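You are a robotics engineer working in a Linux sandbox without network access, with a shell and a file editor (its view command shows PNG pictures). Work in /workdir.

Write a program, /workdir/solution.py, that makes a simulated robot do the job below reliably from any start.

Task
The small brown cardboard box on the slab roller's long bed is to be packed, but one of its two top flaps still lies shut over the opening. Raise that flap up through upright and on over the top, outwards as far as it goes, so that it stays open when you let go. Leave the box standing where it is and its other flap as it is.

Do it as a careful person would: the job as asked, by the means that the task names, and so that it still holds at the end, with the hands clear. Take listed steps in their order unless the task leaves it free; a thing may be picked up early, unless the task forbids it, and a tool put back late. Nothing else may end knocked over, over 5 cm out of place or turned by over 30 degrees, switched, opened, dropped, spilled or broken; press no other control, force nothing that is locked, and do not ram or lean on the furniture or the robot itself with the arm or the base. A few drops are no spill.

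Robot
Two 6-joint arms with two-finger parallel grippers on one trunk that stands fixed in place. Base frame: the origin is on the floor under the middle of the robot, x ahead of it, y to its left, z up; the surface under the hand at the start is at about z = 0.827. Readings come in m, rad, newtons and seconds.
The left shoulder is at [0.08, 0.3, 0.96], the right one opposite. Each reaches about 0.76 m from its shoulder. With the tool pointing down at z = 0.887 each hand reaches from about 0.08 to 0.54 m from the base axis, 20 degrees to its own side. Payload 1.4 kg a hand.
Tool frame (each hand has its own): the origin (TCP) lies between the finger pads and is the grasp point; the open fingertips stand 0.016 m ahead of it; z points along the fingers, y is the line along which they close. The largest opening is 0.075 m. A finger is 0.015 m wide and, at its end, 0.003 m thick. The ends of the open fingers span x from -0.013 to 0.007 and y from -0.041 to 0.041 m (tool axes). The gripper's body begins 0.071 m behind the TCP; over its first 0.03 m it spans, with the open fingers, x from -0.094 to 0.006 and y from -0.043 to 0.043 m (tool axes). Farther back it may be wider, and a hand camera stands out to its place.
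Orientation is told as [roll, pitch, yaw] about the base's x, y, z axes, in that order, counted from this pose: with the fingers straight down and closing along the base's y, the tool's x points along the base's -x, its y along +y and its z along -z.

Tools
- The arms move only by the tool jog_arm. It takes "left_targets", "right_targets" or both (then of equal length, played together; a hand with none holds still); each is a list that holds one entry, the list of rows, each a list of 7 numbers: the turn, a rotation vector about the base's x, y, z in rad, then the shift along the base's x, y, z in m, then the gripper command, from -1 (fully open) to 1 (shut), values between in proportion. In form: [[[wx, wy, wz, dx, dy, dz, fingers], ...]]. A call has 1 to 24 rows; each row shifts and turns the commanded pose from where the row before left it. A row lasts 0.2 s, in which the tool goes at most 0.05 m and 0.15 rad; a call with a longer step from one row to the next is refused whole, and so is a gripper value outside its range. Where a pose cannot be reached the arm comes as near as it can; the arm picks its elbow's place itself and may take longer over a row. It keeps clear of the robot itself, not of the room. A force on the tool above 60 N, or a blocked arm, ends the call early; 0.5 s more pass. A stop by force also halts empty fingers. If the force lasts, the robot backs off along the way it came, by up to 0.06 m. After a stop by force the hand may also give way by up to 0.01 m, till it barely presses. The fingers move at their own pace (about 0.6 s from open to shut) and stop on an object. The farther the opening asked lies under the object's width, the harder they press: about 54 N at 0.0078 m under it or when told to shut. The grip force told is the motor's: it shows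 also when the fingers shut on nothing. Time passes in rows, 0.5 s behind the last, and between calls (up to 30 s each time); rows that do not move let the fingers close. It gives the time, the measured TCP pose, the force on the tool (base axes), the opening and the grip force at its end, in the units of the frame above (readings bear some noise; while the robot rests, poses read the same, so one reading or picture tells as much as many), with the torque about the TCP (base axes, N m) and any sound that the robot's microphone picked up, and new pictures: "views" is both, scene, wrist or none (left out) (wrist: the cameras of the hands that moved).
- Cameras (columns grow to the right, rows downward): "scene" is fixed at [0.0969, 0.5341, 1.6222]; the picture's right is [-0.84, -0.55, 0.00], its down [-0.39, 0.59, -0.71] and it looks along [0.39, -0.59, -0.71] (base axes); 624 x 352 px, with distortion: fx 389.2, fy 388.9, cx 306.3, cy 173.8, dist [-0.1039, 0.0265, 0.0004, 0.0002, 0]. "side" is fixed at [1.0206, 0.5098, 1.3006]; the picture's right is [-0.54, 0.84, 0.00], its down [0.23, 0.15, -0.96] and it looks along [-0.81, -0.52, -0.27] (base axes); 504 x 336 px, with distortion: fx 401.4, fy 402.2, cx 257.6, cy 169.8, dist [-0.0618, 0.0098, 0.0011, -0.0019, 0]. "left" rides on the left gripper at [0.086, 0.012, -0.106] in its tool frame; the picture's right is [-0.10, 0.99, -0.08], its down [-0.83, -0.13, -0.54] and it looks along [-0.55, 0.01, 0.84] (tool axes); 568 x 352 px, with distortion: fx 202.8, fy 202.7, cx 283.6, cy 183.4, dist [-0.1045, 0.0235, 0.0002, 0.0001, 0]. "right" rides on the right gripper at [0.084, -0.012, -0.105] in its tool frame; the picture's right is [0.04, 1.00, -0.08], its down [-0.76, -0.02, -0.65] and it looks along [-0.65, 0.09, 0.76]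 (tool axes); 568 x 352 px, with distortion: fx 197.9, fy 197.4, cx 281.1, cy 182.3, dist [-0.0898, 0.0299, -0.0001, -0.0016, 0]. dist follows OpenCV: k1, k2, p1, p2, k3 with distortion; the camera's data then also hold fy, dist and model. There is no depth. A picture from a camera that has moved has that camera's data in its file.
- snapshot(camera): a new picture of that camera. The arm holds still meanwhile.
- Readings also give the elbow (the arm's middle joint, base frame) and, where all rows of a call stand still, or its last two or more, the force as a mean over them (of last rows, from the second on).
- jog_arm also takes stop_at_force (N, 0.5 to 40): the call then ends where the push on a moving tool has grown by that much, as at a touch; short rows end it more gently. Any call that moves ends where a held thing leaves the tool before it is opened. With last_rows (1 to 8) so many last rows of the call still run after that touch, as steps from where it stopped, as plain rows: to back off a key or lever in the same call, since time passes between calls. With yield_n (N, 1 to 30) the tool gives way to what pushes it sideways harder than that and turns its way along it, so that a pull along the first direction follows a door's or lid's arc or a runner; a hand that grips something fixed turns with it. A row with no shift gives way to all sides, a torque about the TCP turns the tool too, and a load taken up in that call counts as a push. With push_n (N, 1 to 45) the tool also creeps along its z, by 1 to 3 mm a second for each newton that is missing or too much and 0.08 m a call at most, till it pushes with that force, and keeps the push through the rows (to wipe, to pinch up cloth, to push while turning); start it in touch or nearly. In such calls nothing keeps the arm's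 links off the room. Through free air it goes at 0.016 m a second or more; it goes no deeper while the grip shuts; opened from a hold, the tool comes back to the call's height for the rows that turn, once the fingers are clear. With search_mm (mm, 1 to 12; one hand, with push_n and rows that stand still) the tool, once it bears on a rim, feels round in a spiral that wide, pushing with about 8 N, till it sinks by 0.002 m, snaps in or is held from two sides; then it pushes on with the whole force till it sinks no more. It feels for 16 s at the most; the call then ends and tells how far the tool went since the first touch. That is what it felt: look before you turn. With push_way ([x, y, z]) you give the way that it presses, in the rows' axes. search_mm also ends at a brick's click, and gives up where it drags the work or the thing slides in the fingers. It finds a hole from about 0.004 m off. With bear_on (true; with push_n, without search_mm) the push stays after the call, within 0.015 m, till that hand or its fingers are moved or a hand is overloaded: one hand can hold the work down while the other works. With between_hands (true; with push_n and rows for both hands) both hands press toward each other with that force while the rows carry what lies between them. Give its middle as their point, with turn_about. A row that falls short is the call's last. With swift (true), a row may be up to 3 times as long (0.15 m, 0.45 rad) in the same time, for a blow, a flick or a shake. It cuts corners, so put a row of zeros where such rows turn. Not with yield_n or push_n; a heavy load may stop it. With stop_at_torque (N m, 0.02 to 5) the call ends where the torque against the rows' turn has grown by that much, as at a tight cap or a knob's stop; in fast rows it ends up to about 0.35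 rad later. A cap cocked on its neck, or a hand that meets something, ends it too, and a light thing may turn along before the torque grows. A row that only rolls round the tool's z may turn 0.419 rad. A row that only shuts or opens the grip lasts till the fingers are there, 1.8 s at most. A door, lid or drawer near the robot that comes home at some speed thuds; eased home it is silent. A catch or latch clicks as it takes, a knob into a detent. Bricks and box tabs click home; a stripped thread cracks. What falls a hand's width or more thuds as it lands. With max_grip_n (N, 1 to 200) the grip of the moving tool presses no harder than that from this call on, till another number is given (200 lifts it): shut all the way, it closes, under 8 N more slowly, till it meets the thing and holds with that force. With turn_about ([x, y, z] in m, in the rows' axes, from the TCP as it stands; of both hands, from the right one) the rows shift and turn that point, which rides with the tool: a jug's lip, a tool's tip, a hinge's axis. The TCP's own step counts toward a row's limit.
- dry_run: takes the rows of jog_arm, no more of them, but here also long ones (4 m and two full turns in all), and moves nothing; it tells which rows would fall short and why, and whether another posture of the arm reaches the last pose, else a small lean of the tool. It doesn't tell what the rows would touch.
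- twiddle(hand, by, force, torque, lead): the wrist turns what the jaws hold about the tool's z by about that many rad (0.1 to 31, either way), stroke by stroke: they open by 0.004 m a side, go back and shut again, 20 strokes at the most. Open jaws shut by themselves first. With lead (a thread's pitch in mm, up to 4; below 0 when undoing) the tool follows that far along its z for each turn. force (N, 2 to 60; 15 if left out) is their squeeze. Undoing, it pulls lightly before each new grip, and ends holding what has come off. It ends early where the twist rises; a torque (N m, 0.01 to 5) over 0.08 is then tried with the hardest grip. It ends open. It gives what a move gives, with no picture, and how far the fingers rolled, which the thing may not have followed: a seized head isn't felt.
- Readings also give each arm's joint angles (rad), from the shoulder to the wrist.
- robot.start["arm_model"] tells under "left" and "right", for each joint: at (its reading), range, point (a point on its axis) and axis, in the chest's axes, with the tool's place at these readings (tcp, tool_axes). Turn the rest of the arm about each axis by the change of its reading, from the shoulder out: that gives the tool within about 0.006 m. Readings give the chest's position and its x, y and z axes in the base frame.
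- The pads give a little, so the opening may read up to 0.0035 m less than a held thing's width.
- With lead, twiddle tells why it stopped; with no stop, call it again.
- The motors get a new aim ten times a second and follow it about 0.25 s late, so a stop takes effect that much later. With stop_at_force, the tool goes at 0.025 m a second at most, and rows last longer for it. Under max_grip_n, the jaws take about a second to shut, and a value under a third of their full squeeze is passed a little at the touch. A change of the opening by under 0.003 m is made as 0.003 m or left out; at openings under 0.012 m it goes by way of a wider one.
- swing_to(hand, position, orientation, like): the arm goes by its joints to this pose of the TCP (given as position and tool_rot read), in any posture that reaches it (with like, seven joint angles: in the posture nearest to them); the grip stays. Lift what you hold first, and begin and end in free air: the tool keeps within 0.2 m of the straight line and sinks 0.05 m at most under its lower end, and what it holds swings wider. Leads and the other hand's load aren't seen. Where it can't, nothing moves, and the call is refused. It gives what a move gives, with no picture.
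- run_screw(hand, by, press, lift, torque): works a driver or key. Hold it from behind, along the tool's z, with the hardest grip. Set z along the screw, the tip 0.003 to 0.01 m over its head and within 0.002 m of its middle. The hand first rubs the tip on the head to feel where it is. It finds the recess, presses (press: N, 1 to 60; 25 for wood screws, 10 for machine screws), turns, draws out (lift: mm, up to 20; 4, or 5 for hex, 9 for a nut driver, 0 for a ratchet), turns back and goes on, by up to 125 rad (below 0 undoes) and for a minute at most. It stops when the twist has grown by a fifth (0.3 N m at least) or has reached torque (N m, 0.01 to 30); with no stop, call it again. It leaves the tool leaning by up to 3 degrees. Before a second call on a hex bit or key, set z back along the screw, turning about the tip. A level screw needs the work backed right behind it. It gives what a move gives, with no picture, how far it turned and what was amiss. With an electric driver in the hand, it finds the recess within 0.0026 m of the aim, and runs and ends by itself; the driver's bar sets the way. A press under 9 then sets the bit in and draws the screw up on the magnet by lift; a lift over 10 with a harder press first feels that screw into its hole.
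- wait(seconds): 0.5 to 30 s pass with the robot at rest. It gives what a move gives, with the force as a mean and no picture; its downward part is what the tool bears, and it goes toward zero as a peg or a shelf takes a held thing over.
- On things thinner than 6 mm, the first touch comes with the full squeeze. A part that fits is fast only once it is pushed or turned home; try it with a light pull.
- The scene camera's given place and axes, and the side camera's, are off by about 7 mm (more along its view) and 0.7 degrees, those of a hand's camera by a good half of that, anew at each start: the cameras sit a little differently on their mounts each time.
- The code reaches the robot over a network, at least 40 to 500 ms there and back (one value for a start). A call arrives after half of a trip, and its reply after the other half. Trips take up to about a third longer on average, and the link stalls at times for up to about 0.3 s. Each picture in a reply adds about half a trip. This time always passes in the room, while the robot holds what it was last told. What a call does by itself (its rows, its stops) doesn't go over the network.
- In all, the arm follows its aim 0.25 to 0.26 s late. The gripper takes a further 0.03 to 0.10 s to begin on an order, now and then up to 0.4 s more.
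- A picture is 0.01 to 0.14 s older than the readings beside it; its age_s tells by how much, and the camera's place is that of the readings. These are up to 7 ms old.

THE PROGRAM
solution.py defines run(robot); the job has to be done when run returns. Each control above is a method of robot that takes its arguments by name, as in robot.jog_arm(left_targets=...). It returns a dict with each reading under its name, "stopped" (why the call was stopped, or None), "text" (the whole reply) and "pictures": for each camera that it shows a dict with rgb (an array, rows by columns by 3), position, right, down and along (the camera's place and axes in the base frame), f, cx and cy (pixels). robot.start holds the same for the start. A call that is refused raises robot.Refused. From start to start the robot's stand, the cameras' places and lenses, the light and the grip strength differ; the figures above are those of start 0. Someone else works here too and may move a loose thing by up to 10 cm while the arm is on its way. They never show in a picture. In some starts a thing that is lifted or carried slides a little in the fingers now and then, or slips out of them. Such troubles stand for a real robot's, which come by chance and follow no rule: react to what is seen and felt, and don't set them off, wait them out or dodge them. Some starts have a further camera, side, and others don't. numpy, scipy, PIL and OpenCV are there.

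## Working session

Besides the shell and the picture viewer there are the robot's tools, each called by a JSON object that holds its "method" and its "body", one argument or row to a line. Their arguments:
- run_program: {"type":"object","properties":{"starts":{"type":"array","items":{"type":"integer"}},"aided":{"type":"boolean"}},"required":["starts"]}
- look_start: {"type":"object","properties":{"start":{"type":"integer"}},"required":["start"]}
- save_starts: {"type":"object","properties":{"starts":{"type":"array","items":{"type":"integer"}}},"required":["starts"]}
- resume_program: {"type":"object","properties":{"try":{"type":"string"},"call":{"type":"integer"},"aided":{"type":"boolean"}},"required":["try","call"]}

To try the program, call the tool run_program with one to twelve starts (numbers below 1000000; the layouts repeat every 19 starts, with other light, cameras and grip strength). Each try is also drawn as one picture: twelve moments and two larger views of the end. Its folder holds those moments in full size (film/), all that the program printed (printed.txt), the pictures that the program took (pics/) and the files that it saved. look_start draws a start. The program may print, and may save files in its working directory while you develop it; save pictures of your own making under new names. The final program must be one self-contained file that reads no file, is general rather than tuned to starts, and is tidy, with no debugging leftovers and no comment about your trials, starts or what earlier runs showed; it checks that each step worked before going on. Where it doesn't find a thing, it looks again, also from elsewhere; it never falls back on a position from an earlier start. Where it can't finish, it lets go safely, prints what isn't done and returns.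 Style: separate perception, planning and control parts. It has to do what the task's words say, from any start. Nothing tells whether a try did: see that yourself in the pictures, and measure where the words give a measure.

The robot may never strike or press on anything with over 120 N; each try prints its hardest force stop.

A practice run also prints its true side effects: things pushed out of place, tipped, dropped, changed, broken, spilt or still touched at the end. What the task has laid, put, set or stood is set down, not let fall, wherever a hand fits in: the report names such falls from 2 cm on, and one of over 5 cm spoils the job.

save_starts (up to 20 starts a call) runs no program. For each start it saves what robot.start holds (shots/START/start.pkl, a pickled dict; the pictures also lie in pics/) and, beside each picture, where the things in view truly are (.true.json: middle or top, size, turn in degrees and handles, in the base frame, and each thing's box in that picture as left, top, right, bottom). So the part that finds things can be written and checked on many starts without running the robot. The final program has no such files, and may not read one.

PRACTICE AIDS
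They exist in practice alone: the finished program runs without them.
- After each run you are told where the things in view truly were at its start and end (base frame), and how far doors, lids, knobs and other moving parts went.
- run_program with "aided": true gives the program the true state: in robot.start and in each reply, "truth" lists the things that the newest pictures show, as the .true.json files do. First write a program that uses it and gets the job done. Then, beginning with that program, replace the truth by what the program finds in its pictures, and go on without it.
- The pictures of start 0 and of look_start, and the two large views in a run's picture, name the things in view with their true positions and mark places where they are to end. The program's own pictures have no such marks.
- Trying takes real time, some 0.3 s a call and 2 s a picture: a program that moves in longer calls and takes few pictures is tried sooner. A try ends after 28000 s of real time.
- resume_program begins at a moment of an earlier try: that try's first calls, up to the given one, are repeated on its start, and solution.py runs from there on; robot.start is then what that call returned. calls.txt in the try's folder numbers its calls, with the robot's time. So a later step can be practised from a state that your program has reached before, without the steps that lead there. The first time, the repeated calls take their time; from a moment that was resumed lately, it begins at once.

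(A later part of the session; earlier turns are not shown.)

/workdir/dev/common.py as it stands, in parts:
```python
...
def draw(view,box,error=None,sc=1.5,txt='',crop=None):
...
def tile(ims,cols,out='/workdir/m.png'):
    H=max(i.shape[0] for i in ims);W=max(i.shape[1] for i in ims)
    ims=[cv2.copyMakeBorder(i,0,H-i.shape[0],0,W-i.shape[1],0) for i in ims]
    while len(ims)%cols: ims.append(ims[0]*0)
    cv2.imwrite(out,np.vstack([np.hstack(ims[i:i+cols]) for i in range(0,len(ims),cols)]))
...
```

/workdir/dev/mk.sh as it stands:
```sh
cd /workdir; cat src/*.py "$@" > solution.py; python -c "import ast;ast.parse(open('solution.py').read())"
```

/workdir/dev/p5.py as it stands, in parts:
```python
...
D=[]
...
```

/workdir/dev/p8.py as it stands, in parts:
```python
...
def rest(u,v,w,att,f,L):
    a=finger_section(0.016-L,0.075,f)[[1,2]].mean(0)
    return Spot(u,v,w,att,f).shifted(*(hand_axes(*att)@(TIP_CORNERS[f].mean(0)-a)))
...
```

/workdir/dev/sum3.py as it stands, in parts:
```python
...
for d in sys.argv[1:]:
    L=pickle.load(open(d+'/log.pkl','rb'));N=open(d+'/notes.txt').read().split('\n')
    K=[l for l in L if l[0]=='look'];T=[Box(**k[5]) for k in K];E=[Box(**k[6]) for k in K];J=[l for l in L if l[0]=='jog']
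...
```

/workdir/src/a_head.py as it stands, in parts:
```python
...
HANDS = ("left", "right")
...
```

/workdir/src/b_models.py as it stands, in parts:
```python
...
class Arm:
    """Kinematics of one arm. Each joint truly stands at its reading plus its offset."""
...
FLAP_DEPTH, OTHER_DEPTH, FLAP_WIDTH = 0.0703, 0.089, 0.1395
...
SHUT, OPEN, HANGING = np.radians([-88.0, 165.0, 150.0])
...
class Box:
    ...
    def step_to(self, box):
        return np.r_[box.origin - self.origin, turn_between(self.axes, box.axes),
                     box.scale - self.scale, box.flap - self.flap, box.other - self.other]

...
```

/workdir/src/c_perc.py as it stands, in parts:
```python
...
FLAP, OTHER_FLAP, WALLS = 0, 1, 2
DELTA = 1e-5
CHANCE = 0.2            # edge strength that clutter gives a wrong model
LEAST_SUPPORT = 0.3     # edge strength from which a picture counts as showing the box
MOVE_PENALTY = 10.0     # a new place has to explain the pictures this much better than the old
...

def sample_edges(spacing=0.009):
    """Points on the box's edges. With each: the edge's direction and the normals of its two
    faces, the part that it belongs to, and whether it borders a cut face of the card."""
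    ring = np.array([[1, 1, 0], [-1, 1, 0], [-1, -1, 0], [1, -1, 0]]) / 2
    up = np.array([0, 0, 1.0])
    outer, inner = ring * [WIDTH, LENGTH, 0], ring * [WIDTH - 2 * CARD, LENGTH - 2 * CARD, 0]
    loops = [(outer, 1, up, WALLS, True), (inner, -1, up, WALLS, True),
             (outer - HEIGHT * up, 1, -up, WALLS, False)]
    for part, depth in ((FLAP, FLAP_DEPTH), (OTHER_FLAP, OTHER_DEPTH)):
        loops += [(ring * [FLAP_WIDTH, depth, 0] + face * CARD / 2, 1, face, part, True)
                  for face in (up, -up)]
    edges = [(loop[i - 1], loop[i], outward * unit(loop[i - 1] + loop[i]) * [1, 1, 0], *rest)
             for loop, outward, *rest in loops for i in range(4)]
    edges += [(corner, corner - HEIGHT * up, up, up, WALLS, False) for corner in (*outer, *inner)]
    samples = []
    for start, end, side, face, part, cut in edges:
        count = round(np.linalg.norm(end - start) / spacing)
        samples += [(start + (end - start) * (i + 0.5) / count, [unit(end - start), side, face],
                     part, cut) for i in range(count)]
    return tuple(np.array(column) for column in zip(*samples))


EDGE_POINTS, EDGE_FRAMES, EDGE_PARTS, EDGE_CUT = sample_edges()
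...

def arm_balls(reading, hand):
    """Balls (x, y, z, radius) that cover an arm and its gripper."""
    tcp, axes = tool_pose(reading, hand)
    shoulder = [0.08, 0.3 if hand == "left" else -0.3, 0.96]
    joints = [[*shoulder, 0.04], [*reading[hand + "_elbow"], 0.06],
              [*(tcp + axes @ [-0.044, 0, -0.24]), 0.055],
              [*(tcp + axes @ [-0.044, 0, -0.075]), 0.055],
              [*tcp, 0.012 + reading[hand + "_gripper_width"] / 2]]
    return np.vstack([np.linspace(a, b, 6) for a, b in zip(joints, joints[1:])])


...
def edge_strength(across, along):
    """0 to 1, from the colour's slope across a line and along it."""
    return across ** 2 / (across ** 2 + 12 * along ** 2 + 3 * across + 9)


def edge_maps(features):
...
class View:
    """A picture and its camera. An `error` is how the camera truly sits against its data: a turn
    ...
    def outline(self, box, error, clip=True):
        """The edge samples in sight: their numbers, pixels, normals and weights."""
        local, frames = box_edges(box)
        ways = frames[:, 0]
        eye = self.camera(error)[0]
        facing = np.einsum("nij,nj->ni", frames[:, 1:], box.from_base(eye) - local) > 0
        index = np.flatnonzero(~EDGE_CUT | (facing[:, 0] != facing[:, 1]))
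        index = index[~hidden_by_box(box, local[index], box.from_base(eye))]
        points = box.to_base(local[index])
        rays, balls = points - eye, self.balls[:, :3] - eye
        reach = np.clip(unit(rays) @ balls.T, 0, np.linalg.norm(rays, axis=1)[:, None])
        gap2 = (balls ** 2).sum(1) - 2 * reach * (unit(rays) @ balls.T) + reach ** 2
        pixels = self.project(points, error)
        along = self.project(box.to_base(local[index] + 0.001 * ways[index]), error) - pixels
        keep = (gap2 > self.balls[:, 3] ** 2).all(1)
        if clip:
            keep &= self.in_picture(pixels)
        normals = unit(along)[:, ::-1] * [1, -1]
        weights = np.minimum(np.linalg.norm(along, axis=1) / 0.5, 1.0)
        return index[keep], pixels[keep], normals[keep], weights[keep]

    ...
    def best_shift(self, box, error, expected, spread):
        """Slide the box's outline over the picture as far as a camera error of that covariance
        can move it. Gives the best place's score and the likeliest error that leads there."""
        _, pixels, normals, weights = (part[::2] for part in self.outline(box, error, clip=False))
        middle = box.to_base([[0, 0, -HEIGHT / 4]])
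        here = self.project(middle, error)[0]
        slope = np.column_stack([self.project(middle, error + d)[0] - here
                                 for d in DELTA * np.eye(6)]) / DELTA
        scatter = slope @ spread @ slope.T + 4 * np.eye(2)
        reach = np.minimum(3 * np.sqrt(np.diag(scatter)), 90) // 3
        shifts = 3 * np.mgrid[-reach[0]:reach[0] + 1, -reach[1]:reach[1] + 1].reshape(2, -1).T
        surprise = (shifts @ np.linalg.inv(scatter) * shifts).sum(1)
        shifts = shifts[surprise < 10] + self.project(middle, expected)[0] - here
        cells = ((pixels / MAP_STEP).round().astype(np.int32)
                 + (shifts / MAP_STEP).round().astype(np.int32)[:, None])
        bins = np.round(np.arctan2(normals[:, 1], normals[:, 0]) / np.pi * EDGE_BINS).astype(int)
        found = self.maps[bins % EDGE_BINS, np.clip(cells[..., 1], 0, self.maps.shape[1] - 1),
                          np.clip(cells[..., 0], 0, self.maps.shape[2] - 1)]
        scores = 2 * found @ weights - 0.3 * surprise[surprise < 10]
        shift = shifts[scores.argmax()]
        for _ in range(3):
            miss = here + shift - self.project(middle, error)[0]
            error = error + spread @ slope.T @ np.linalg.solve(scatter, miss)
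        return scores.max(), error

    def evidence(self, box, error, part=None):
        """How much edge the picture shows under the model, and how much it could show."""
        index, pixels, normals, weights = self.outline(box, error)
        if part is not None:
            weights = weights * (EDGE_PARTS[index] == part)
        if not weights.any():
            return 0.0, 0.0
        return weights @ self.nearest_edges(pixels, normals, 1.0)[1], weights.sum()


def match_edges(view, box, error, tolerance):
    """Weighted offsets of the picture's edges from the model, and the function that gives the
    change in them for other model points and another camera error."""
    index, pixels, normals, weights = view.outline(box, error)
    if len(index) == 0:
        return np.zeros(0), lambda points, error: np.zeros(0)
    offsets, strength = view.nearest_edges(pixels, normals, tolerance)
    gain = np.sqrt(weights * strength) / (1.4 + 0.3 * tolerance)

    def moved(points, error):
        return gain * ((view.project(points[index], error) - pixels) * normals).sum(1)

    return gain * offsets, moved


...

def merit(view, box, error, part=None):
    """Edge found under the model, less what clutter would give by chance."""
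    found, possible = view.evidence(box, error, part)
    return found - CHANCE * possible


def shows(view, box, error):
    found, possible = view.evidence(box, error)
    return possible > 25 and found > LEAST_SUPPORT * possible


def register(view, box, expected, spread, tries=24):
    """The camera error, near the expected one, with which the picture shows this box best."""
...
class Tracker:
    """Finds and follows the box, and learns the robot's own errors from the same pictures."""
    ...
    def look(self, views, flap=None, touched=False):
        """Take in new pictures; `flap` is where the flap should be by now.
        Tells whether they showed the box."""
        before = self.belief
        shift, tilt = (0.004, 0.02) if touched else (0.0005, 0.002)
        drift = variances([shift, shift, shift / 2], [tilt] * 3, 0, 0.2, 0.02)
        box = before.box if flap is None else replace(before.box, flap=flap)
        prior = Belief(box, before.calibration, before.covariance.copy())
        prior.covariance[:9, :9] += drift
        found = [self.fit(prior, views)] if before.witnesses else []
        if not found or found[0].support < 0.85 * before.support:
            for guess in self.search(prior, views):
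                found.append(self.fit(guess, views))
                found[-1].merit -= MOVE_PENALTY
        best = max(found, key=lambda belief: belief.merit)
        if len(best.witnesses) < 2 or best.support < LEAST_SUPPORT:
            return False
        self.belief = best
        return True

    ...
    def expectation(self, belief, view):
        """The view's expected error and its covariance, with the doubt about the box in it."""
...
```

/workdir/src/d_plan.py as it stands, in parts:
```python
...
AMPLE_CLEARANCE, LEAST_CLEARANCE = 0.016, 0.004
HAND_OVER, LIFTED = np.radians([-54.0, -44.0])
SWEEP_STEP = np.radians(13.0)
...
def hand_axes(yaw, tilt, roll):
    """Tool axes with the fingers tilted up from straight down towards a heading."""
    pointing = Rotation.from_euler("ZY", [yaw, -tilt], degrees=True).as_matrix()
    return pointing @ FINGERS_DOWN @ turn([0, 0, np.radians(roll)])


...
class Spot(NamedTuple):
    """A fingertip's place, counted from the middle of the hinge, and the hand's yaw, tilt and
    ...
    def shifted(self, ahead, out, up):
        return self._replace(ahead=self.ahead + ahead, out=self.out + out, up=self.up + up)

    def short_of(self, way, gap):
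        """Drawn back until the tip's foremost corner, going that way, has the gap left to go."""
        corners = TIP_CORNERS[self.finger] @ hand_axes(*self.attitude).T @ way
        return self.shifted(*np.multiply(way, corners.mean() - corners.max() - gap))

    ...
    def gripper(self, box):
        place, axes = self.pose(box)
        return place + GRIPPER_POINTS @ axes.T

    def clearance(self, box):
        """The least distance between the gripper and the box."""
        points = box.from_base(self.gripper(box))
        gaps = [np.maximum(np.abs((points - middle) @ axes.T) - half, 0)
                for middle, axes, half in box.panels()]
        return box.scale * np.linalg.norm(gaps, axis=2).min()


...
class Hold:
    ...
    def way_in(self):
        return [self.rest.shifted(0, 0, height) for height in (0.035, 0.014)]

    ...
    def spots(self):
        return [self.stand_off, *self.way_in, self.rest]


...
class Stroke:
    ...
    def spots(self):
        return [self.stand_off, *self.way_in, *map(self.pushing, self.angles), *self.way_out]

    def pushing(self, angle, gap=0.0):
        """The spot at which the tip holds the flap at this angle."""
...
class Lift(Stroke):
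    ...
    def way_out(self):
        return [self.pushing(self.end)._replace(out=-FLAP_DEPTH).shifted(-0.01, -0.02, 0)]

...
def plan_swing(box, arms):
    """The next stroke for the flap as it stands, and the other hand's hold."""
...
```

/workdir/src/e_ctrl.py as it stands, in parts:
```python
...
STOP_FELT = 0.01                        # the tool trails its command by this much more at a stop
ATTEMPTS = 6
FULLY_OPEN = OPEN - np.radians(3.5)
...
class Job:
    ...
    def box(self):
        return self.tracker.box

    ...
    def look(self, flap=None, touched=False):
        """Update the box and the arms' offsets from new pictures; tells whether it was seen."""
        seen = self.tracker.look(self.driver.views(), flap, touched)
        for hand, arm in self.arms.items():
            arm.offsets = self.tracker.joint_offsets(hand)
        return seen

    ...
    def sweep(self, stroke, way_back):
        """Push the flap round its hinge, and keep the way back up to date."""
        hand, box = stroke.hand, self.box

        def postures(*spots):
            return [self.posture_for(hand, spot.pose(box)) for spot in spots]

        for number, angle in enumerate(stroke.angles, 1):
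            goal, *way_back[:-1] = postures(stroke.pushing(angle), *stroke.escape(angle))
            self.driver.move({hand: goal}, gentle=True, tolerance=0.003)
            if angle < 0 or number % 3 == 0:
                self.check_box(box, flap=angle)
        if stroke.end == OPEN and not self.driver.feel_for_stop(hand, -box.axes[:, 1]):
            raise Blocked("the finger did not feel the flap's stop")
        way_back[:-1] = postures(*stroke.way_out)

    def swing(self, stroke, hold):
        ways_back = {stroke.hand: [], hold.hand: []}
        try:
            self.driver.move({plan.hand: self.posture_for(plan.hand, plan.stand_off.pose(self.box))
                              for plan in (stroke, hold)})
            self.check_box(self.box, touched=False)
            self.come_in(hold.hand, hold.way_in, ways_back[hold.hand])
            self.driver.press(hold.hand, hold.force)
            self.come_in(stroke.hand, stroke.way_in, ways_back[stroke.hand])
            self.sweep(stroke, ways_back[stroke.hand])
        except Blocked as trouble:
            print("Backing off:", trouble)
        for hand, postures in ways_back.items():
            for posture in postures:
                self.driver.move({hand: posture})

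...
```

{"method": "run_program", "body": {
  "starts": [2002,2011,2000,2005,2010,6,11,2006],
  "aided": true
}}

```text
start 2002: the program ran to its end; ended at 312 s after 201 calls; force stops 0; side effects: none; picture: runs/014_start2002/film.png
truly, at the start (base frame, m): cardboard box right flap middle [0.575, 0.026, 1.033], turned to -88.0 degrees (shut -88.0, open 165.0); cardboard box left flap middle [0.57, -0.14, 0.995], turned to 150.5 degrees (shut -88.0, open 165.0); small cardboard box middle [0.569, -0.03, 0.935], turned 89.0 degrees; slab roller mat middle [0.791, 0.212, 0.834], its own corners [[1.119, -0.293, 0.836], [1.082, 0.734, 0.839], [0.472, 0.718, 0.836], [0.508, -0.309, 0.836]], 100% lying open; hardboard shim middle [0.81, -0.363, 0.831], turned 92.0 degrees; slab roller crank middle [0.8, -0.431, 0.891], turned to -0.0 degrees (shut 0.0, open 1260.0); slab roller carriage middle [0.794, -0.452, 0.798], slid to -0.0 (shut 0.0, open 1.1)
truly, at the end (base frame, m): cardboard box right flap middle [0.581, 0.066, 0.999], turned to 165.0 degrees (shut -88.0, open 165.0); cardboard box left flap middle [0.579, -0.143, 0.995], turned to 150.7 degrees (shut -88.0, open 165.0); small cardboard box middle [0.577, -0.033, 0.935], turned 89.0 degrees
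truly, parts that move: cardboard box right flap turns from -88 (shut) to 165 (open) degrees: -88 at the start, -88 to 165 on the way, 165 at the end; cardboard box left flap turns from -88 (shut) to 165 (open) degrees: 150.5 at the start, 150.5 to 150.7 on the way, 150.7 at the end; slab roller crank turns from 0 (shut) to 1260 (open) degrees: -0 at the start, -0 to -0 on the way, -0 at the end; slab roller carriage slides from 0 (shut) to 1100 (open) mm: -0 at the start, -0 to -0 on the way, -0 at the end
The flap is folded out to its stop and stays there.

start 2011: the program ran to its end; ended at 252 s after 184 calls; force stops 0; side effects: none; picture: runs/014_start2011/film.png
truly, at the start (base frame, m): cardboard box right flap middle [0.565, -0.029, 1.043], turned to -88.0 degrees (shut -88.0, open 165.0); cardboard box left flap middle [0.544, -0.212, 1.0], turned to 151.0 degrees (shut -88.0, open 165.0); small cardboard box middle [0.554, -0.09, 0.934], turned 84.0 degrees; hardboard shim middle [0.759, -0.448, 0.819], turned 87.0 degrees; slab roller crank middle [0.743, -0.514, 0.88], turned to -0.0 degrees (shut 0.0, open 1260.0); slab roller carriage middle [0.734, -0.534, 0.786], slid to -0.0 (shut 0.0, open 1.1); slab roller mat middle [0.797, 0.126, 0.823], its own corners [[1.073, -0.408, 0.824], [1.137, 0.617, 0.828], [0.528, 0.661, 0.824], [0.463, -0.364, 0.825]], 100% lying open
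truly, at the end (base frame, m): cardboard box right flap middle [0.58, 0.013, 1.005], turned to 165.0 degrees (shut -88.0, open 165.0); cardboard box left flap middle [0.55, -0.217, 1.0], turned to 151.7 degrees (shut -88.0, open 165.0); small cardboard box middle [0.563, -0.095, 0.934], turned 83.0 degrees
truly, parts that move: cardboard box right flap turns from -88 (shut) to 165 (open) degrees: -88 at the start, -88 to 165 on the way, 165 at the end; cardboard box left flap turns from -88 (shut) to 165 (open) degrees: 151 at the start, 151 to 151.7 on the way, 151.7 at the end; slab roller crank turns from 0 (shut) to 1260 (open) degrees: -0 at the start, -0 to -0 on the way, -0 at the end; slab roller carriage slides from 0 (shut) to 1100 (open) mm: -0 at the start, -0 to -0 on the way, -0 at the end
The flap is folded out to its stop and stays there.

start 2000: the program ran to its end; ended at 674 s after 436 calls; force stops 0; side effects: none; picture: runs/014_start2000/film.png
truly, at the start (base frame, m): cardboard box right flap middle [0.567, 0.05, 1.026], turned to -88.0 degrees (shut -88.0, open 165.0); cardboard box left flap middle [0.573, -0.115, 0.988], turned to 150.5 degrees (shut -88.0, open 165.0); small cardboard box middle [0.565, -0.006, 0.929], turned 93.0 degrees; slab roller mat middle [0.771, 0.249, 0.829], its own corners [[1.13, -0.233, 0.83], [1.027, 0.789, 0.834], [0.419, 0.733, 0.83], [0.521, -0.289, 0.831]], 100% lying open; slab roller crank middle [0.821, -0.392, 0.886], turned to -0.0 degrees (shut 0.0, open 1260.0); hardboard shim middle [0.826, -0.324, 0.826], turned 96.0 degrees; slab roller carriage middle [0.816, -0.413, 0.792], slid to -0.0 (shut 0.0, open 1.1)
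truly, at the end (base frame, m): cardboard box right flap middle [0.593, 0.014, 1.03], turned to -80.6 degrees (shut -88.0, open 165.0); cardboard box left flap middle [0.606, -0.151, 0.987], turned to 152.0 degrees (shut -88.0, open 165.0); small cardboard box middle [0.594, -0.042, 0.928], turned 95.0 degrees
truly, parts that move: cardboard box right flap turns from -88 (shut) to 165 (open) degrees: -88 at the start, -88 to -41.2 on the way, -80.6 at the end; cardboard box left flap turns from -88 (shut) to 165 (open) degrees: 150.5 at the start, 150.5 to 152 on the way, 152 at the end; slab roller crank turns from 0 (shut) to 1260 (open) degrees: -0 at the start, -0 to -0 on the way, -0 at the end; slab roller carriage slides from 0 (shut) to 1100 (open) mm: -0 at the start, -0 to -0 on the way, -0 at the end
The flap is not fully open: the flap stays short of its stop

start 2005: the program ran to its end; ended at 531 s after 438 calls; force stops 0; side effects: none; picture: runs/014_start2005/film.png
truly, at the start (base frame, m): cardboard box right flap middle [0.51, -0.051, 1.053], turned to -88.0 degrees (shut -88.0, open 165.0); cardboard box left flap middle [0.485, -0.234, 1.011], turned to 150.8 degrees (shut -88.0, open 165.0); small cardboard box middle [0.498, -0.112, 0.945], turned 83.0 degrees; hardboard shim middle [0.697, -0.472, 0.831], turned 86.0 degrees; slab roller crank middle [0.68, -0.538, 0.891], turned to -0.0 degrees (shut 0.0, open 1260.0); slab roller carriage middle [0.671, -0.558, 0.798], slid to -0.0 (shut 0.0, open 1.1); slab roller mat middle [0.744, 0.101, 0.834], its own corners [[1.012, -0.438, 0.835], [1.092, 0.587, 0.839], [0.484, 0.64, 0.835], [0.403, -0.384, 0.836]], 100% lying open
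truly, at the end (base frame, m): cardboard box right flap middle [0.527, -0.072, 1.06], turned to -76.9 degrees (shut -88.0, open 165.0); cardboard box left flap middle [0.484, -0.251, 1.01], turned to 151.7 degrees (shut -88.0, open 165.0); small cardboard box middle [0.509, -0.132, 0.945], turned 77.0 degrees
truly, parts that move: cardboard box right flap turns from -88 (shut) to 165 (open) degrees: -88 at the start, -88 to -43.1 on the way, -76.9 at the end; cardboard box left flap turns from -88 (shut) to 165 (open) degrees: 150.8 at the start, 150.8 to 151.7 on the way, 151.7 at the end; slab roller crank turns from 0 (shut) to 1260 (open) degrees: -0 at the start, -0 to -0 on the way, -0 at the end; slab roller carriage slides from 0 (shut) to 1100 (open) mm: -0 at the start, -0 to -0 on the way, -0 at the end
The flap is not fully open: the flap stays short of its stop

start 2010: the program ran to its end; ended at 583 s after 432 calls; force stops 0; side effects: none; picture: runs/014_start2010/film.png
truly, at the start (base frame, m): cardboard box right flap middle [0.571, 0.076, 1.037], turned to -88.0 degrees (shut -88.0, open 165.0); cardboard box left flap middle [0.577, -0.097, 0.997], turned to 150.6 degrees (shut -88.0, open 165.0); small cardboard box middle [0.569, 0.018, 0.935], turned 93.0 degrees; slab roller mat middle [0.772, 0.272, 0.83], its own corners [[1.133, -0.209, 0.831], [1.026, 0.813, 0.835], [0.418, 0.755, 0.831], [0.525, -0.267, 0.832]], 100% lying open; slab roller crank middle [0.825, -0.368, 0.887], turned to -0.0 degrees (shut 0.0, open 1260.0); hardboard shim middle [0.83, -0.3, 0.826], turned 96.0 degrees; slab roller carriage middle [0.82, -0.389, 0.793], slid to -0.0 (shut 0.0, open 1.1)
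truly, at the end (base frame, m): cardboard box right flap middle [0.582, 0.061, 1.04], turned to -82.9 degrees (shut -88.0, open 165.0); cardboard box left flap middle [0.587, -0.112, 0.996], turned to 152.1 degrees (shut -88.0, open 165.0); small cardboard box middle [0.58, 0.002, 0.935], turned 92.0 degrees
truly, parts that move: cardboard box right flap turns from -88 (shut) to 165 (open) degrees: -88 at the start, -88 to -44.8 on the way, -82.9 at the end; cardboard box left flap turns from -88 (shut) to 165 (open) degrees: 150.6 at the start, 150.6 to 152.1 on the way, 152.1 at the end; slab roller crank turns from 0 (shut) to 1260 (open) degrees: -0 at the start, -0 to -0 on the way, -0 at the end; slab roller carriage slides from 0 (shut) to 1100 (open) mm: -0 at the start, -0 to -0 on the way, -0 at the end
The flap is not fully open: the flap stays short of its stop

start 6: the program ran to its end; ended at 527 s after 397 calls; force stops 0; side effects: none; picture: runs/014_start6/film.png
truly, at the start (base frame, m): cardboard box right flap middle [0.525, 0.035, 1.018], turned to -88.0 degrees (shut -88.0, open 165.0); cardboard box left flap middle [0.528, -0.128, 0.981], turned to 150.4 degrees (shut -88.0, open 165.0); small cardboard box middle [0.522, -0.02, 0.923], turned 92.0 degrees; slab roller mat middle [0.734, 0.229, 0.824], its own corners [[1.081, -0.262, 0.826], [1.005, 0.762, 0.829], [0.395, 0.723, 0.826], [0.471, -0.302, 0.826]], 100% lying open; hardboard shim middle [0.775, -0.345, 0.821], turned 94.0 degrees; slab roller crank middle [0.768, -0.412, 0.881], turned to -0.0 degrees (shut 0.0, open 1260.0); slab roller carriage middle [0.762, -0.433, 0.788], slid to -0.0 (shut 0.0, open 1.1)
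truly, at the end (base frame, m): cardboard box right flap middle [0.547, 0.007, 1.023], turned to -80.0 degrees (shut -88.0, open 165.0); cardboard box left flap middle [0.534, -0.155, 0.98], turned to 151.5 degrees (shut -88.0, open 165.0); small cardboard box middle [0.538, -0.048, 0.922], turned 86.0 degrees
truly, parts that move: cardboard box right flap turns from -88 (shut) to 165 (open) degrees: -88 at the start, -88 to -37.7 on the way, -80 at the end; cardboard box left flap turns from -88 (shut) to 165 (open) degrees: 150.4 at the start, 150.4 to 151.5 on the way, 151.5 at the end; slab roller crank turns from 0 (shut) to 1260 (open) degrees: -0 at the start, -0 to -0 on the way, -0 at the end; slab roller carriage slides from 0 (shut) to 1100 (open) mm: -0 at the start, -0 to -0 on the way, -0 at the end
Backing off: lost sight of the box
Backing off: lost sight of the box
The flap is not fully open: the flap stays short of its stop

start 11: the program ran to its end; ended at 548 s after 438 calls; force stops 0; side effects: none; picture: runs/014_start11/film.png
truly, at the start (base frame, m): cardboard box right flap middle [0.507, -0.088, 1.046], turned to -88.0 degrees (shut -88.0, open 165.0); cardboard box left flap middle [0.48, -0.271, 1.003], turned to 151.0 degrees (shut -88.0, open 165.0); small cardboard box middle [0.494, -0.149, 0.937], turned 82.0 degrees; hardboard shim middle [0.687, -0.513, 0.823], turned 85.0 degrees; slab roller crank middle [0.669, -0.578, 0.883], turned to -0.0 degrees (shut 0.0, open 1260.0); slab roller carriage middle [0.66, -0.598, 0.79], slid to -0.0 (shut 0.0, open 1.1); slab roller mat middle [0.743, 0.06, 0.826], its own corners [[1.003, -0.483, 0.827], [1.099, 0.54, 0.831], [0.492, 0.603, 0.827],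 [0.395, -0.42, 0.828]], 100% lying open
truly, at the end (base frame, m): cardboard box right flap middle [0.523, -0.11, 1.051], turned to -79.5 degrees (shut -88.0, open 165.0); cardboard box left flap middle [0.475, -0.288, 1.003], turned to 152.4 degrees (shut -88.0, open 165.0); small cardboard box middle [0.503, -0.169, 0.937], turned 76.0 degrees
truly, parts that move: cardboard box right flap turns from -88 (shut) to 165 (open) degrees: -88 at the start, -88 to -42.3 on the way, -79.5 at the end; cardboard box left flap turns from -88 (shut) to 165 (open) degrees: 151 at the start, 151 to 152.4 on the way, 152.4 at the end; slab roller crank turns from 0 (shut) to 1260 (open) degrees: -0 at the start, -0 to -0 on the way, -0 at the end; slab roller carriage slides from 0 (shut) to 1100 (open) mm: -0 at the start, -0 to -0 on the way, -0 at the end
Backing off: the flap did not follow the finger
The flap is not fully open: the flap stays short of its stop

start 2006: the program ran to its end; ended at 710 s after 426 calls; force stops 0; side effects: none; picture: runs/014_start2006/film.png
truly, at the start (base frame, m): cardboard box right flap middle [0.507, -0.088, 1.046], turned to -88.0 degrees (shut -88.0, open 165.0); cardboard box left flap middle [0.48, -0.271, 1.003], turned to 151.0 degrees (shut -88.0, open 165.0); small cardboard box middle [0.494, -0.149, 0.937], turned 82.0 degrees; hardboard shim middle [0.687, -0.513, 0.823], turned 85.0 degrees; slab roller crank middle [0.669, -0.578, 0.883], turned to -0.0 degrees (shut 0.0, open 1260.0); slab roller carriage middle [0.66, -0.598, 0.79], slid to -0.0 (shut 0.0, open 1.1); slab roller mat middle [0.743, 0.06, 0.826], its own corners [[1.003, -0.483, 0.827], [1.099, 0.54, 0.831], [0.492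, 0.603, 0.827], [0.395, -0.42, 0.828]], 100% lying open
truly, at the end (base frame, m): cardboard box right flap middle [0.522, -0.108, 1.051], turned to -80.0 degrees (shut -88.0, open 165.0); cardboard box left flap middle [0.474, -0.285, 1.003], turned to 153.2 degrees (shut -88.0, open 165.0); small cardboard box middle [0.502, -0.167, 0.937], turned 75.0 degrees
truly, parts that move: cardboard box right flap turns from -88 (shut) to 165 (open) degrees: -88 at the start, -88 to -39 on the way, -80 at the end; cardboard box left flap turns from -88 (shut) to 165 (open) degrees: 151 at the start, 151 to 153.2 on the way, 153.2 at the end; slab roller crank turns from 0 (shut) to 1260 (open) degrees: -0 at the start, -0 to -0 on the way, -0 at the end; slab roller carriage slides from 0 (shut) to 1100 (open) mm: -0 at the start, -0 to -0 on the way, -0 at the end
The flap is not fully open: the flap stays short of its stop
```

```bash
cd /workdir && export OMP_NUM_THREADS=1 OPENBLAS_NUM_THREADS=1 && python dev/sum3.py runs/014*
```

```text
11 n 62 NO 0 cpu 4 sup 0.43 err 11mm 23d end 0.2 mv 25mm 6d end 23 lag -4 7 l10/2/8N l8/1/7N l10/2/8N l9/1/7N l7/0/7N l9/1/7N feel 0 sw -42.3 -47.6 -45.5 -47.0 -47.6 oth 1.4
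2000 n 62 NO 0 cpu 6 sup 0.51 err 7mm 24d end 0.0 mv 47mm 3d end 47 lag -5 5 l5/1/8N l6/2/8N l9/2/8N l9/2/7N l6/2/8N l6/2/9N feel 0 sw -48.6 -41.3 -41.8 -42.0 -45.0 -43.4 oth 1.5
2002 n 25 NO 0 cpu 1 sup 0.46 err 7mm 20d end -2.0 mv 8mm 1d end 8 lag -7 8 l7/1/7N r14/0/8N feel 4 sw -47.0 165.0 oth 0.2
2005 n 62 NO 0 cpu 2 sup 0.44 err 7mm 20d end 0.2 mv 25mm 6d end 23 lag -3 6 l10/1/7N l9/1/7N l10/1/7N l9/1/7N l8/1/8N l9/1/7N feel 0 sw -43.1 -43.6 -46.4 -44.6 -47.0 -44.4 oth 0.9
2006 n 62 NO 0 cpu 8 sup 0.47 err 9mm 1d end 0.6 mv 23mm 7d end 20 lag -3 7 l12/1/7N l12/2/7N l11/0/8N l9/1/8N l10/0/7N l15/1/8N feel 0 sw -39.0 -43.7 -46.1 -45.4 -43.7 -46.9 oth 2.2
2010 n 63 NO 0 cpu 7 sup 0.48 err 5mm 9d end 0.3 mv 23mm 2d end 20 lag -7 4 l4/2/8N l4/1/8N l9/-0/8N l8/0/8N l8/0/7N l6/0/7N feel 0 sw -50.9 -46.5 -49.9 -48.4 -46.0 -44.8 oth 1.5
2011 n 25 NO 0 cpu 1 sup 0.52 err 9mm 1d end -1.4 mv 10mm 1d end 10 lag -3 17 l10/4/8N r19/1/8N feel 3 sw -26.9 165.0 oth 0.7
6 n 56 NO 2 cpu 5 sup 0.44 err 10mm 29d end 0.8 mv 35mm 6d end 33 lag -1 7 l8/1/8N l8/1/8N l9/2/8N l8/2/9N l7/3/8N l6/2/8N feel 0 sw -37.7 -38.5 -39.2 -42.8 oth 1.1
```

```bash
cd /workdir && for s in 2005 2006 2000 2002; do sed -n 9,16p runs/014_start$s/notes.txt; echo; done; sed -n 9,40p runs/014_start6/notes.txt | cut -c1-70
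```

```text
t 92 ok sup0.49 crl est -67 cmd -77 true -71 err[-4  1  1] mv[ 3 -3  0] [0 1 0]
t 98 ok sup0.52 crl est -65 cmd -66 true -64 err[-3  2  3] mv[ 4 -3  0] [0 1 1]
t102 ok sup0.50 crl est -51 cmd -55 true -51 err[-4  2  3] mv[ 3 -5  0] [0 0 0]
t108 ok sup0.50 crl est -44 cmd -44 true -43 err[-4  2  4] mv[ 3 -6  0] [ 0  0 -1]
     sweep true -43.1 mv[ 3 -6  0] [ 0  0 -1]
     before ease_off true -68.5 mv[ 2 -3  0] [0 0 0]
     ease_off true -75.4 mv[ 2 -4  0] [0 0 0]
t126 ok sup0.55 crl est -75 true -75 err[-3 -1  3] mv[ 2 -4  0] [0 0 0]

t112 ok sup0.51 crl est -71 cmd -77 true -70 err[5 0 3] mv[ 3 -3  0] [0 1 0]
t120 ok sup0.50 crl est -65 cmd -66 true -66 err[ 6 -1  2] mv[ 3 -3  0] [0 1 0]
t125 ok sup0.49 crl est -52 cmd -55 true -52 err[ 6 -1  2] mv[ 3 -4  0] [ 0  0 -1]
t132 ok sup0.54 crl est -39 cmd -44 true -39 err[ 6 -2  2] mv[ 3 -6  0] [ 0  0 -1]
     sweep true -39.0 mv[ 3 -6  0] [ 0  0 -1]
     before ease_off true -70.8 mv[ 2 -3  0] [ 0  0 -1]
     ease_off true -79.2 mv[ 2 -4  0] [ 0  0 -1]
t154 ok sup0.54 crl est -79 true -79 err[ 6 -2 -1] mv[ 2 -4  0] [ 0  0 -1]

t 86 ok sup0.53 crl est -70 cmd -76 true -72 err[-2  3 -1] mv[ 4 -5  0] [-1  0  0]
t 93 ok sup0.56 crl est -66 cmd -66 true -64 err[-2  3 -1] mv[ 3 -6  0] [-1  0  0]
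t 99 ok sup0.58 crl est -67 cmd -55 true -53 err[-2  4 -1] mv[ 2 -8  0] [0 0 0]
t105 ok sup0.61 crl est -48 cmd -44 true -49 err[-1  4 -2] mv[ 3 -8  0] [-1  0  0]
     sweep true -48.6 mv[ 3 -8  0] [-1  0  0]
     before ease_off true -74.1 mv[ 3 -6  1] [-1  0  1]
     ease_off true -81.1 mv[ 1 -9  0] [ 0 -1  1]
t128 ok sup0.57 crl est -81 true -81 err[-1  2 -1] mv[ 1 -9  0] [ 0 -1  1]

t 96 ok sup0.48 crl est -69 cmd -77 true -73 err[6 0 0] mv[ 4 -5  0] [0 1 0]
t105 ok sup0.50 crl est -66 cmd -66 true -65 err[5 1 3] mv[ 3 -6  0] [0 0 0]
t111 ok sup0.50 crl est -66 cmd -55 true -58 err[5 1 3] mv[ 2 -6  0] [ 0 -1 -1]
t119 ok sup0.50 crl est -67 cmd -44 true -47 err[ 5 -1  3] mv[ 3 -5  0] [-1  0 -1]
     sweep true -47.0 mv[ 3 -6  0] [ 0  0 -1]
     before ease_off true -43.6 mv[ 3 -6  0] [ 0  0 -1]
     ease_off true -43.7 mv[ 2 -6  0] [ 0 -1  0]
t146 ok sup0.46 crl est -45 true -44 err[ 6 -3  1] mv[ 2 -6  0] [ 0 -1  0]

     before ease_off true -88.0 mv[ 4 -4  1] [0 1 0]
     ease_off true -88.0 mv[-1 -4  1] [ 0 -1  0]
t116 ok sup0.55 rl est -88 true -88 err[10  1  1] mv[-1 -4  1] [ 0 -1 
Lift (0.03, 60, 58, 72) (0, 60, 58, 72) 0.028 (-50, 94, 25)
t123 ok sup0.53 crl est -88 true -88 err[8 1 1] mv[-1 -4  1] [ 0 -1  0
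t128 ok sup0.57 crl est -87 true -88 err[7 1 2] mv[-1 -4  1] [ 0 -1  0
t134 ok sup0.56 crl est -87 true -88 err[7 1 2] mv[-1 -4  1] [ 0 -1  0
t147 ok sup0.44 crl est -87 true -88 err[3 3 3] mv[ 4 -6  0] [0 1 0] c
t165 ok sup0.49 crl est -87 true -88 err[6 3 2] mv[ 4 -8  0] [0 1 0]
t171 NO sup0.49 crl est -87 true -88 err[6 3 2] mv[ 4 -8  0] [0 1 0]
     before ease_off true -88.0 mv[ 4 -8  0] [0 1 0]
     ease_off true -88.0 mv[ 1 -7  0] [0 0 0]
t190 ok sup0.56 rl est -87 true -88 err[9 1 2] mv[ 1 -7  0] [0 0 0]
Lift (0.03, 60, 58, 72) (0, 45, 75, 64) 0.028 (-50, 94, 25)
t197 ok sup0.54 crl est -88 true -88 err[7 1 2] mv[ 1 -7  0] [0 0 0]
t203 ok sup0.57 crl est -87 true -88 err[7 2 3] mv[ 1 -7  0] [0 0 0]
t208 ok sup0.55 crl est -87 true -88 err[7 2 3] mv[ 1 -7  0] [0 0 0]
t221 ok sup0.47 crl est -87 true -88 err[4 4 3] mv[  6 -10   1] [0 1 0
t226 ok sup0.50 crl est -87 true -88 err[6 3 3] mv[  7 -10   1] [0 1 0
t232 ok sup0.46 crl est -87 true -88 err[7 2 2] mv[  7 -10   0] [0 1 0
t238 ok sup0.46 crl est -70 cmd -77 true -70 err[6 3 3] mv[  7 -11   1
t243 ok sup0.49 rl est -66 cmd -66 true -67 err[6 2 2] mv[  8 -11   1]
t249 ok sup0.46 rl est -54 cmd -55 true -54 err[6 2 2] mv[  6 -12   0]
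t254 ok sup0.48 rl est -37 cmd -44 true -38 err[5 2 2] mv[  7 -13   0]
     sweep true -37.7 mv[  7 -13  -1] [ 0  0 -2]
     before ease_off true -71.8 mv[  6 -11   0] [-1  0 -2]
     ease_off true -79.6 mv[  5 -12   0] [ 0  0 -2]
t274 ok sup0.55 rl est -79 true -80 err[7 1 1] mv[  5 -12   0] [ 0  0 
Lift (0.015, 52, 58, 72) (0, 52, 58, 72) 0.028 (-50, 94, 25)
t281 ok sup0.54 crl est -79 true -80 err[7 1 1] mv[  5 -12   0] [ 0  0
t287 ok sup0.56 crl est -79 true -80 err[6 2 2] mv[  5 -12   0] [ 0  0
t292 ok sup0.55 crl est -80 true -80 err[6 2 2] mv[  5 -12   0] [ 0  0
```

```bash
cd /workdir && export OMP_NUM_THREADS=1 OPENBLAS_NUM_THREADS=1 && sed -n 1,8p runs/014_start6/notes.txt; cat > dev/e6.py <<'E'
from common import *
ims=[]
for a in sys.argv[1:]:
    d,n=a.split(':');n=int(n)
    L=pickle.load(open('runs/'+d+'/log.pkl','rb'));st=L[0][1];K=[l for l in L if l[0]=='look'][:n+1]
    arms={h:Arm(st,h) for h in HANDS};tr=Tracker(arms,[n for n,_ in K[0][1]])
    for i,k in enumerate(K):
        V=[View(n,p,k[2]) for n,p in k[1]];ok=tr.look(V,*k[3])
    T=Box(**k[5]);print(d,ok,np.degrees([tr.box.flap,T.flap]))
    for v in V:
        e,sp=tr.expectation(tr.belief,v);r=register(v,tr.box,e,sp*3)
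        print(v.name,np.round(v.evidence(tr.box,r)),[round(merit(v,replace(tr.box,flap=a),r)) for a in np.radians(np.arange(-76,-38,3))])
        ims.append(draw(v,tr.box,r,crop=480,txt=a+v.name))
tile(ims,3)
E
python dev/e6.py 014_start6:6 014_start2002:10
```

```text
t  9 ok sup0.55 rl est -87 true -88 err[ 2 -3 -2] mv[0 0 0] [0 0 0] cpu16
Lift (0.03, 60, 58, 72) (0, 60, 58, 72) 0.028 (-50, 94, 25)
t 31 ok sup0.53 crl est -88 true -88 err[ 8 -1  0] mv[0 0 0] [0 0 0]
t 38 ok sup0.56 crl est -87 true -88 err[5 0 1] mv[0 0 0] [0 0 0]
t 43 ok sup0.55 crl est -87 true -88 err[5 0 1] mv[0 0 0] [0 0 0]
t 55 ok sup0.48 crl est -87 true -88 err[6 1 2] mv[ 4 -2  0] [0 1 0] cpu17
t 78 ok sup0.49 crl est -87 true -88 err[5 2 2] mv[ 5 -3  0] [0 1 0]
t 82 NO sup0.49 crl est -87 true -88 err[5 2 2] mv[ 5 -3  0] [0 1 0] cpu17
014_start6 False [-87.4197 -88.    ]
scene [22. 77.] [4, 4, 4, 4, 4, 4, 4, 4, 3, 3, 3, 2, 2]
right [28. 48.] [3, 3, 3, 1, 1, 0, -1, -2, -2, -1, -1, -1, -2]
left [18. 24.] [12, 13, 13, 15, 16, 15, 14, 14, 14, 14, 13, 13, 13]
014_start2002 True [-66.8984 -47.1   ]
scene [25. 66.] [11, 11, 12, 12, 12, 13, 14, 14, 15, 15, 14, 13, 13]
right [24. 58.] [12, 12, 12, 13, 13, 13, 12, 12, 12, 13, 12, 15, 11]
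left [52. 75.] [23, 24, 26, 37, 21, 20, 21, 22, 21, 20, 27, 22, 21]
```

View /workdir/m.png

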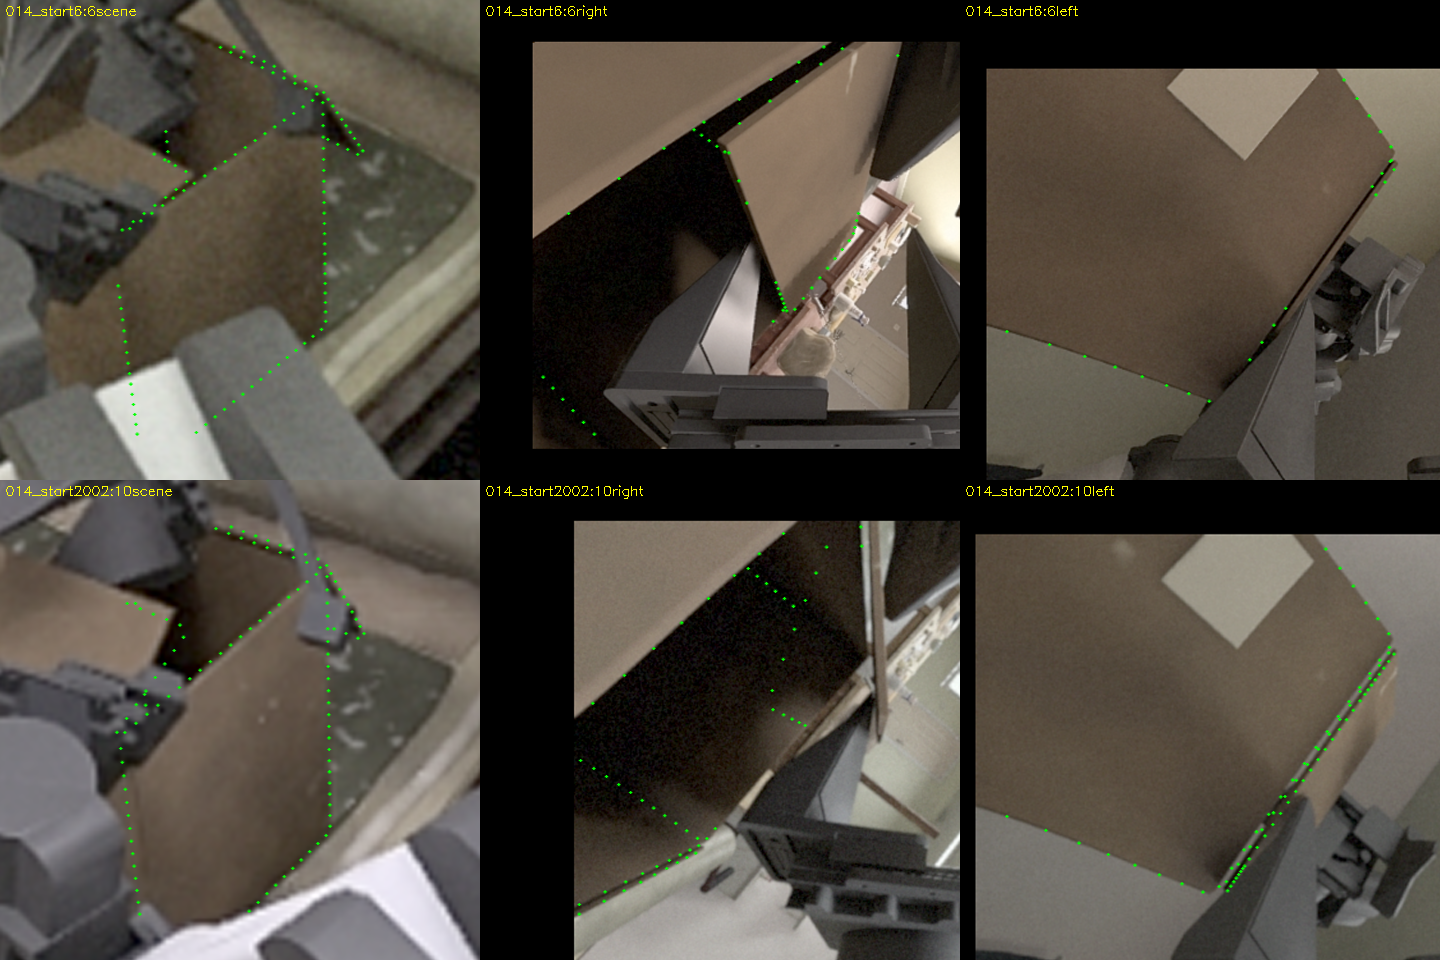

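```bash
cd /workdir && export OMP_NUM_THREADS=1 OPENBLAS_NUM_THREADS=1 && python - <<'E'
s=open('src/c_perc.py').read()
s=s.replace("DELTA = 1e-5\n","DELTA = 1e-5\nSAMPLE_SPACING = 0.009\n").replace("def sample_edges(spacing=0.009):","def sample_edges():").replace("start) / spacing)","start) / SAMPLE_SPACING)")
s=s.replace('''[*reading[hand + "_elbow"], 0.06],
              [*(tcp + axes @ [-0.044, 0, -0.24]), 0.055],
              [*(tcp + axes @ [-0.044, 0, -0.075]), 0.055],''','''[*reading[hand + "_elbow"], 0.08],
              [*(tcp + axes @ [-0.044, 0, -0.24]), 0.065],
              [*(tcp + axes @ [-0.044, 0, -0.075]), 0.06],''')
s=s.replace('''their numbers, pixels, normals and weights."""''','''their numbers, pixels, normals and lengths in pixels."""''')
s=s.replace('''        weights = np.minimum(np.linalg.norm(along, axis=1) / 0.5, 1.0)
        return index[keep], pixels[keep], normals[keep], weights[keep]''','''        lengths = np.linalg.norm(along, axis=1) * SAMPLE_SPACING / 0.001
        return index[keep], pixels[keep], normals[keep], lengths[keep]''')
s=s.replace("_, pixels, normals, weights = (part","_, pixels, normals, lengths = (part").replace("2 * found @ weights","2 * found @ sample_weights(lengths)")
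s=s.replace('''    def evidence(self, box, error, part=None):
        """How much edge the picture shows under the model, and how much it could show."""
        index, pixels, normals, weights = self.outline(box, error)
        if part is not None:
            weights = weights * (EDGE_PARTS[index] == part)
        if not weights.any():
            return 0.0, 0.0
''','''    def evidence(self, box, error):
        """How much edge the picture shows under the model, and how much it could show."""
        index, pixels, normals, lengths = self.outline(box, error)
        if len(index) == 0:
            return 0.0, 0.0
        weights = sample_weights(lengths) / overlaps(pixels, normals, lengths)
''')
s=s.replace("    index, pixels, normals, weights = view.outline(box, error)","    index, pixels, normals, lengths = view.outline(box, error)").replace("np.sqrt(weights * strength)","np.sqrt(sample_weights(lengths) * strength)")
s=s.replace("def merit(view, box, error, part=None):","def merit(view, box, error):").replace("view.evidence(box, error, part)","view.evidence(box, error)").replace("possible > 25","possible > 15")
s=s.replace('''def arm_balls(''','''def sample_weights(lengths):
    """Samples that crowd together along an edge tell less each."""
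    return np.minimum(lengths / 4.5, 1.0)


def overlaps(pixels, normals, lengths):
    """For each sample, how many of the model's edges fall together there in the picture."""
    across = normals @ pixels.T
    along = (normals[:, ::-1] * [1, -1]) @ pixels.T
    across, along = (np.abs(part - np.diag(part)[:, None]) for part in (across, along))
    shares = np.clip(3 - across, 0, 1) * np.maximum(1 - along / (lengths + 1e-6), 0)
    return (shares * (np.abs(normals @ normals.T) > 0.95)).sum(1)


def arm_balls(''')
s=s.replace('''        return across ** 2 / (across ** 2 + 12 * along ** 2 + 3 * across + 9)

    def nearest''','''        return edge_strength(across, along)

    def nearest''')
open('src/c_perc.py','w').write(s)
E
cat > dev/t7.py <<'E'
from common import *
from multiprocessing import Pool
cv2.setNumThreads(1)
def one(d):
    L=pickle.load(open(d+'/log.pkl','rb'));st=L[0][1];K=[l for l in L if l[0]=='look'][:int(sys.argv[1])]
    tr=Tracker({h:Arm(st,h) for h in HANDS},[n for n,_ in K[0][1]]);R=[]
    for i,k in enumerate(K):
        t=time.time();ok=tr.look([View(n,p,k[2]) for n,p in k[1]],*k[3]);e=Box(**k[5]).step_to(tr.box)
        R.append((ok,time.time()-t,np.linalg.norm(e[:3])*1e3,np.degrees(e[7]),tr.belief.support,len(tr.belief.witnesses)))
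    R=np.array(R)
    print(d[5:],'NO',np.flatnonzero(R[:,0]==0),'search',np.flatnonzero(R[:,1]>9),'err %.0f/%.0f'%(R[:,2].mean(),R[:,2].max()),'sup %.2f'%R[:,4].min(),'w2',(R[:,5]==2).sum(),'flap',[(int(i),round(R[i,3])) for i in np.flatnonzero(abs(R[:,3])>4)],'end %.1f'%R[-1,3],flush=True)
if __name__=='__main__': Pool(2).map(one,sys.argv[2:],1)
E
python dev/t7.py 25 runs/014*
```

```text
014_start11 NO [] search [0] err 6/9 sup 0.47 w2 1 flap [(20, -21)] end 0.4
014_start2000 NO [] search [ 0 15] err 3/5 sup 0.51 w2 0 flap [(9, -14), (19, -10)] end 0.6
014_start2002 NO [] search [0] err 4/7 sup 0.47 w2 1 flap [(9, -8)] end -2.1
014_start2005 NO [] search [0] err 5/7 sup 0.50 w2 0 flap [] end 1.2
014_start2006 NO [] search [ 0  4  6 15] err 6/8 sup 0.48 w2 0 flap [] end 0.4
014_start2010 NO [] search [ 0  4 15] err 3/5 sup 0.49 w2 1 flap [(9, -6), (19, -7)] end 0.6
014_start2011 NO [] search [0] err 7/9 sup 0.53 w2 0 flap [] end -1.4
014_start6 NO [] search [ 0  4 11] err 9/14 sup 0.47 w2 2 flap [] end -0.0
```

```bash
cd /workdir && export OMP_NUM_THREADS=1 OPENBLAS_NUM_THREADS=1 && python - <<'E'
s=open('src/c_perc.py').read()
s=s.replace("0.85 * before.support","0.8 * before.support")
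open('src/c_perc.py','w').write(s)
s=open('src/d_plan.py').read()
s=s.replace("[self.rest.shifted(0, 0, height) for height in (0.035, 0.014)]","[self.rest.drawn_back(0.02).shifted(0, 0, 0.03), self.rest.shifted(0, 0, 0.014)]")
s=s.replace('''    def short_of(''','''    def drawn_back(self, distance):
        return self.shifted(*(-distance * hand_axes(*self.attitude)[:, 2]))

    def short_of(''')
s=s.replace('''        return [self.pushing(self.end)._replace(out=-FLAP_DEPTH).shifted(-0.01, -0.02, 0)]''','''        behind = self.pushing(self.end, 0.018)
        return [behind, behind.shifted(-0.01, -0.035, 0.02)]''')
s=s.replace('np.radians([-54.0, -44.0])','np.radians([-54.0, -42.0])')
open('src/d_plan.py','w').write(s)
s=open('src/e_ctrl.py').read()
s=s.replace("            if angle < 0 or number % 3 == 0:","            if angle < stroke.end and (angle < 0 or number % 3 == 0):")
s=s.replace('''            self.sweep(stroke, ways_back[stroke.hand])
''','''            self.sweep(stroke, ways_back[stroke.hand])
            if isinstance(stroke, Lift):
                # The holding finger bears on the flap and would press it shut again.
                ways_back = dict(reversed(ways_back.items()))
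''').replace('ATTEMPTS = 6','ATTEMPTS = 3')
open('src/e_ctrl.py','w').write(s)
E
cat > dev/p11.py <<'E'
from p5 import *
def path(S,n=5):
    for a,b in zip(S,S[1:]):
        for t in np.linspace(0,1,n): yield Spot(*((1-t)*np.array(a[:3])+t*np.array(b[:3])),tuple((1-t)*np.array(a.attitude)+t*np.array(b.attitude)),a.finger)
for s in (0,1,5,6,11,15,18):
    b,arms,_=D[s];k,h=plan_swing(b,arms)
    gap=lambda s,S:round(1e3*min(cKDTree(s.gripper(b)).query(p.gripper(b))[0].min() for p in path(S)))
    o=[gap(k.pushing(k.end),h.spots),gap(h.rest,k.spots[:4]),gap(h.stand_off,[*k.way_out,k.stand_off])]
    o+=[round(1e3*min(p.clearance(replace(b,flap=k.end+d)) for p in path([*k.way_out,k.stand_off]))) for d in(-0.1,0.2)]
    b=replace(b,flap=k.end);k,h=plan_swing(b,arms)
    o+=['|',gap(k.stand_off,h.spots),gap(h.rest,k.spots[:4]),round(1e3*min(p.clearance(b) for p in path(k.spots[:3]))),round(1e3*min(p.clearance(b) for p in path(h.spots[:3]))),round(1e3*min(p.clearance(replace(b,flap=OPEN)) for p in path([*k.way_out,k.stand_off])))]
    print(s,*o)
E
python dev/p11.py; sh dev/mk.sh dev/wrap.py
```

```text
0 23 30 110 13 27 | 90 27 15 14 18
1 25 30 125 14 29 | 101 31 16 15 19
5 21 30 104 13 26 | 106 25 12 13 17
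6 21 37 104 12 26 | 87 24 11 12 17
11 25 30 129 14 30 | 101 31 16 15 19
15 23 31 114 13 27 | 92 27 15 14 18
18 23 30 109 13 27 | 90 26 15 14 18
```

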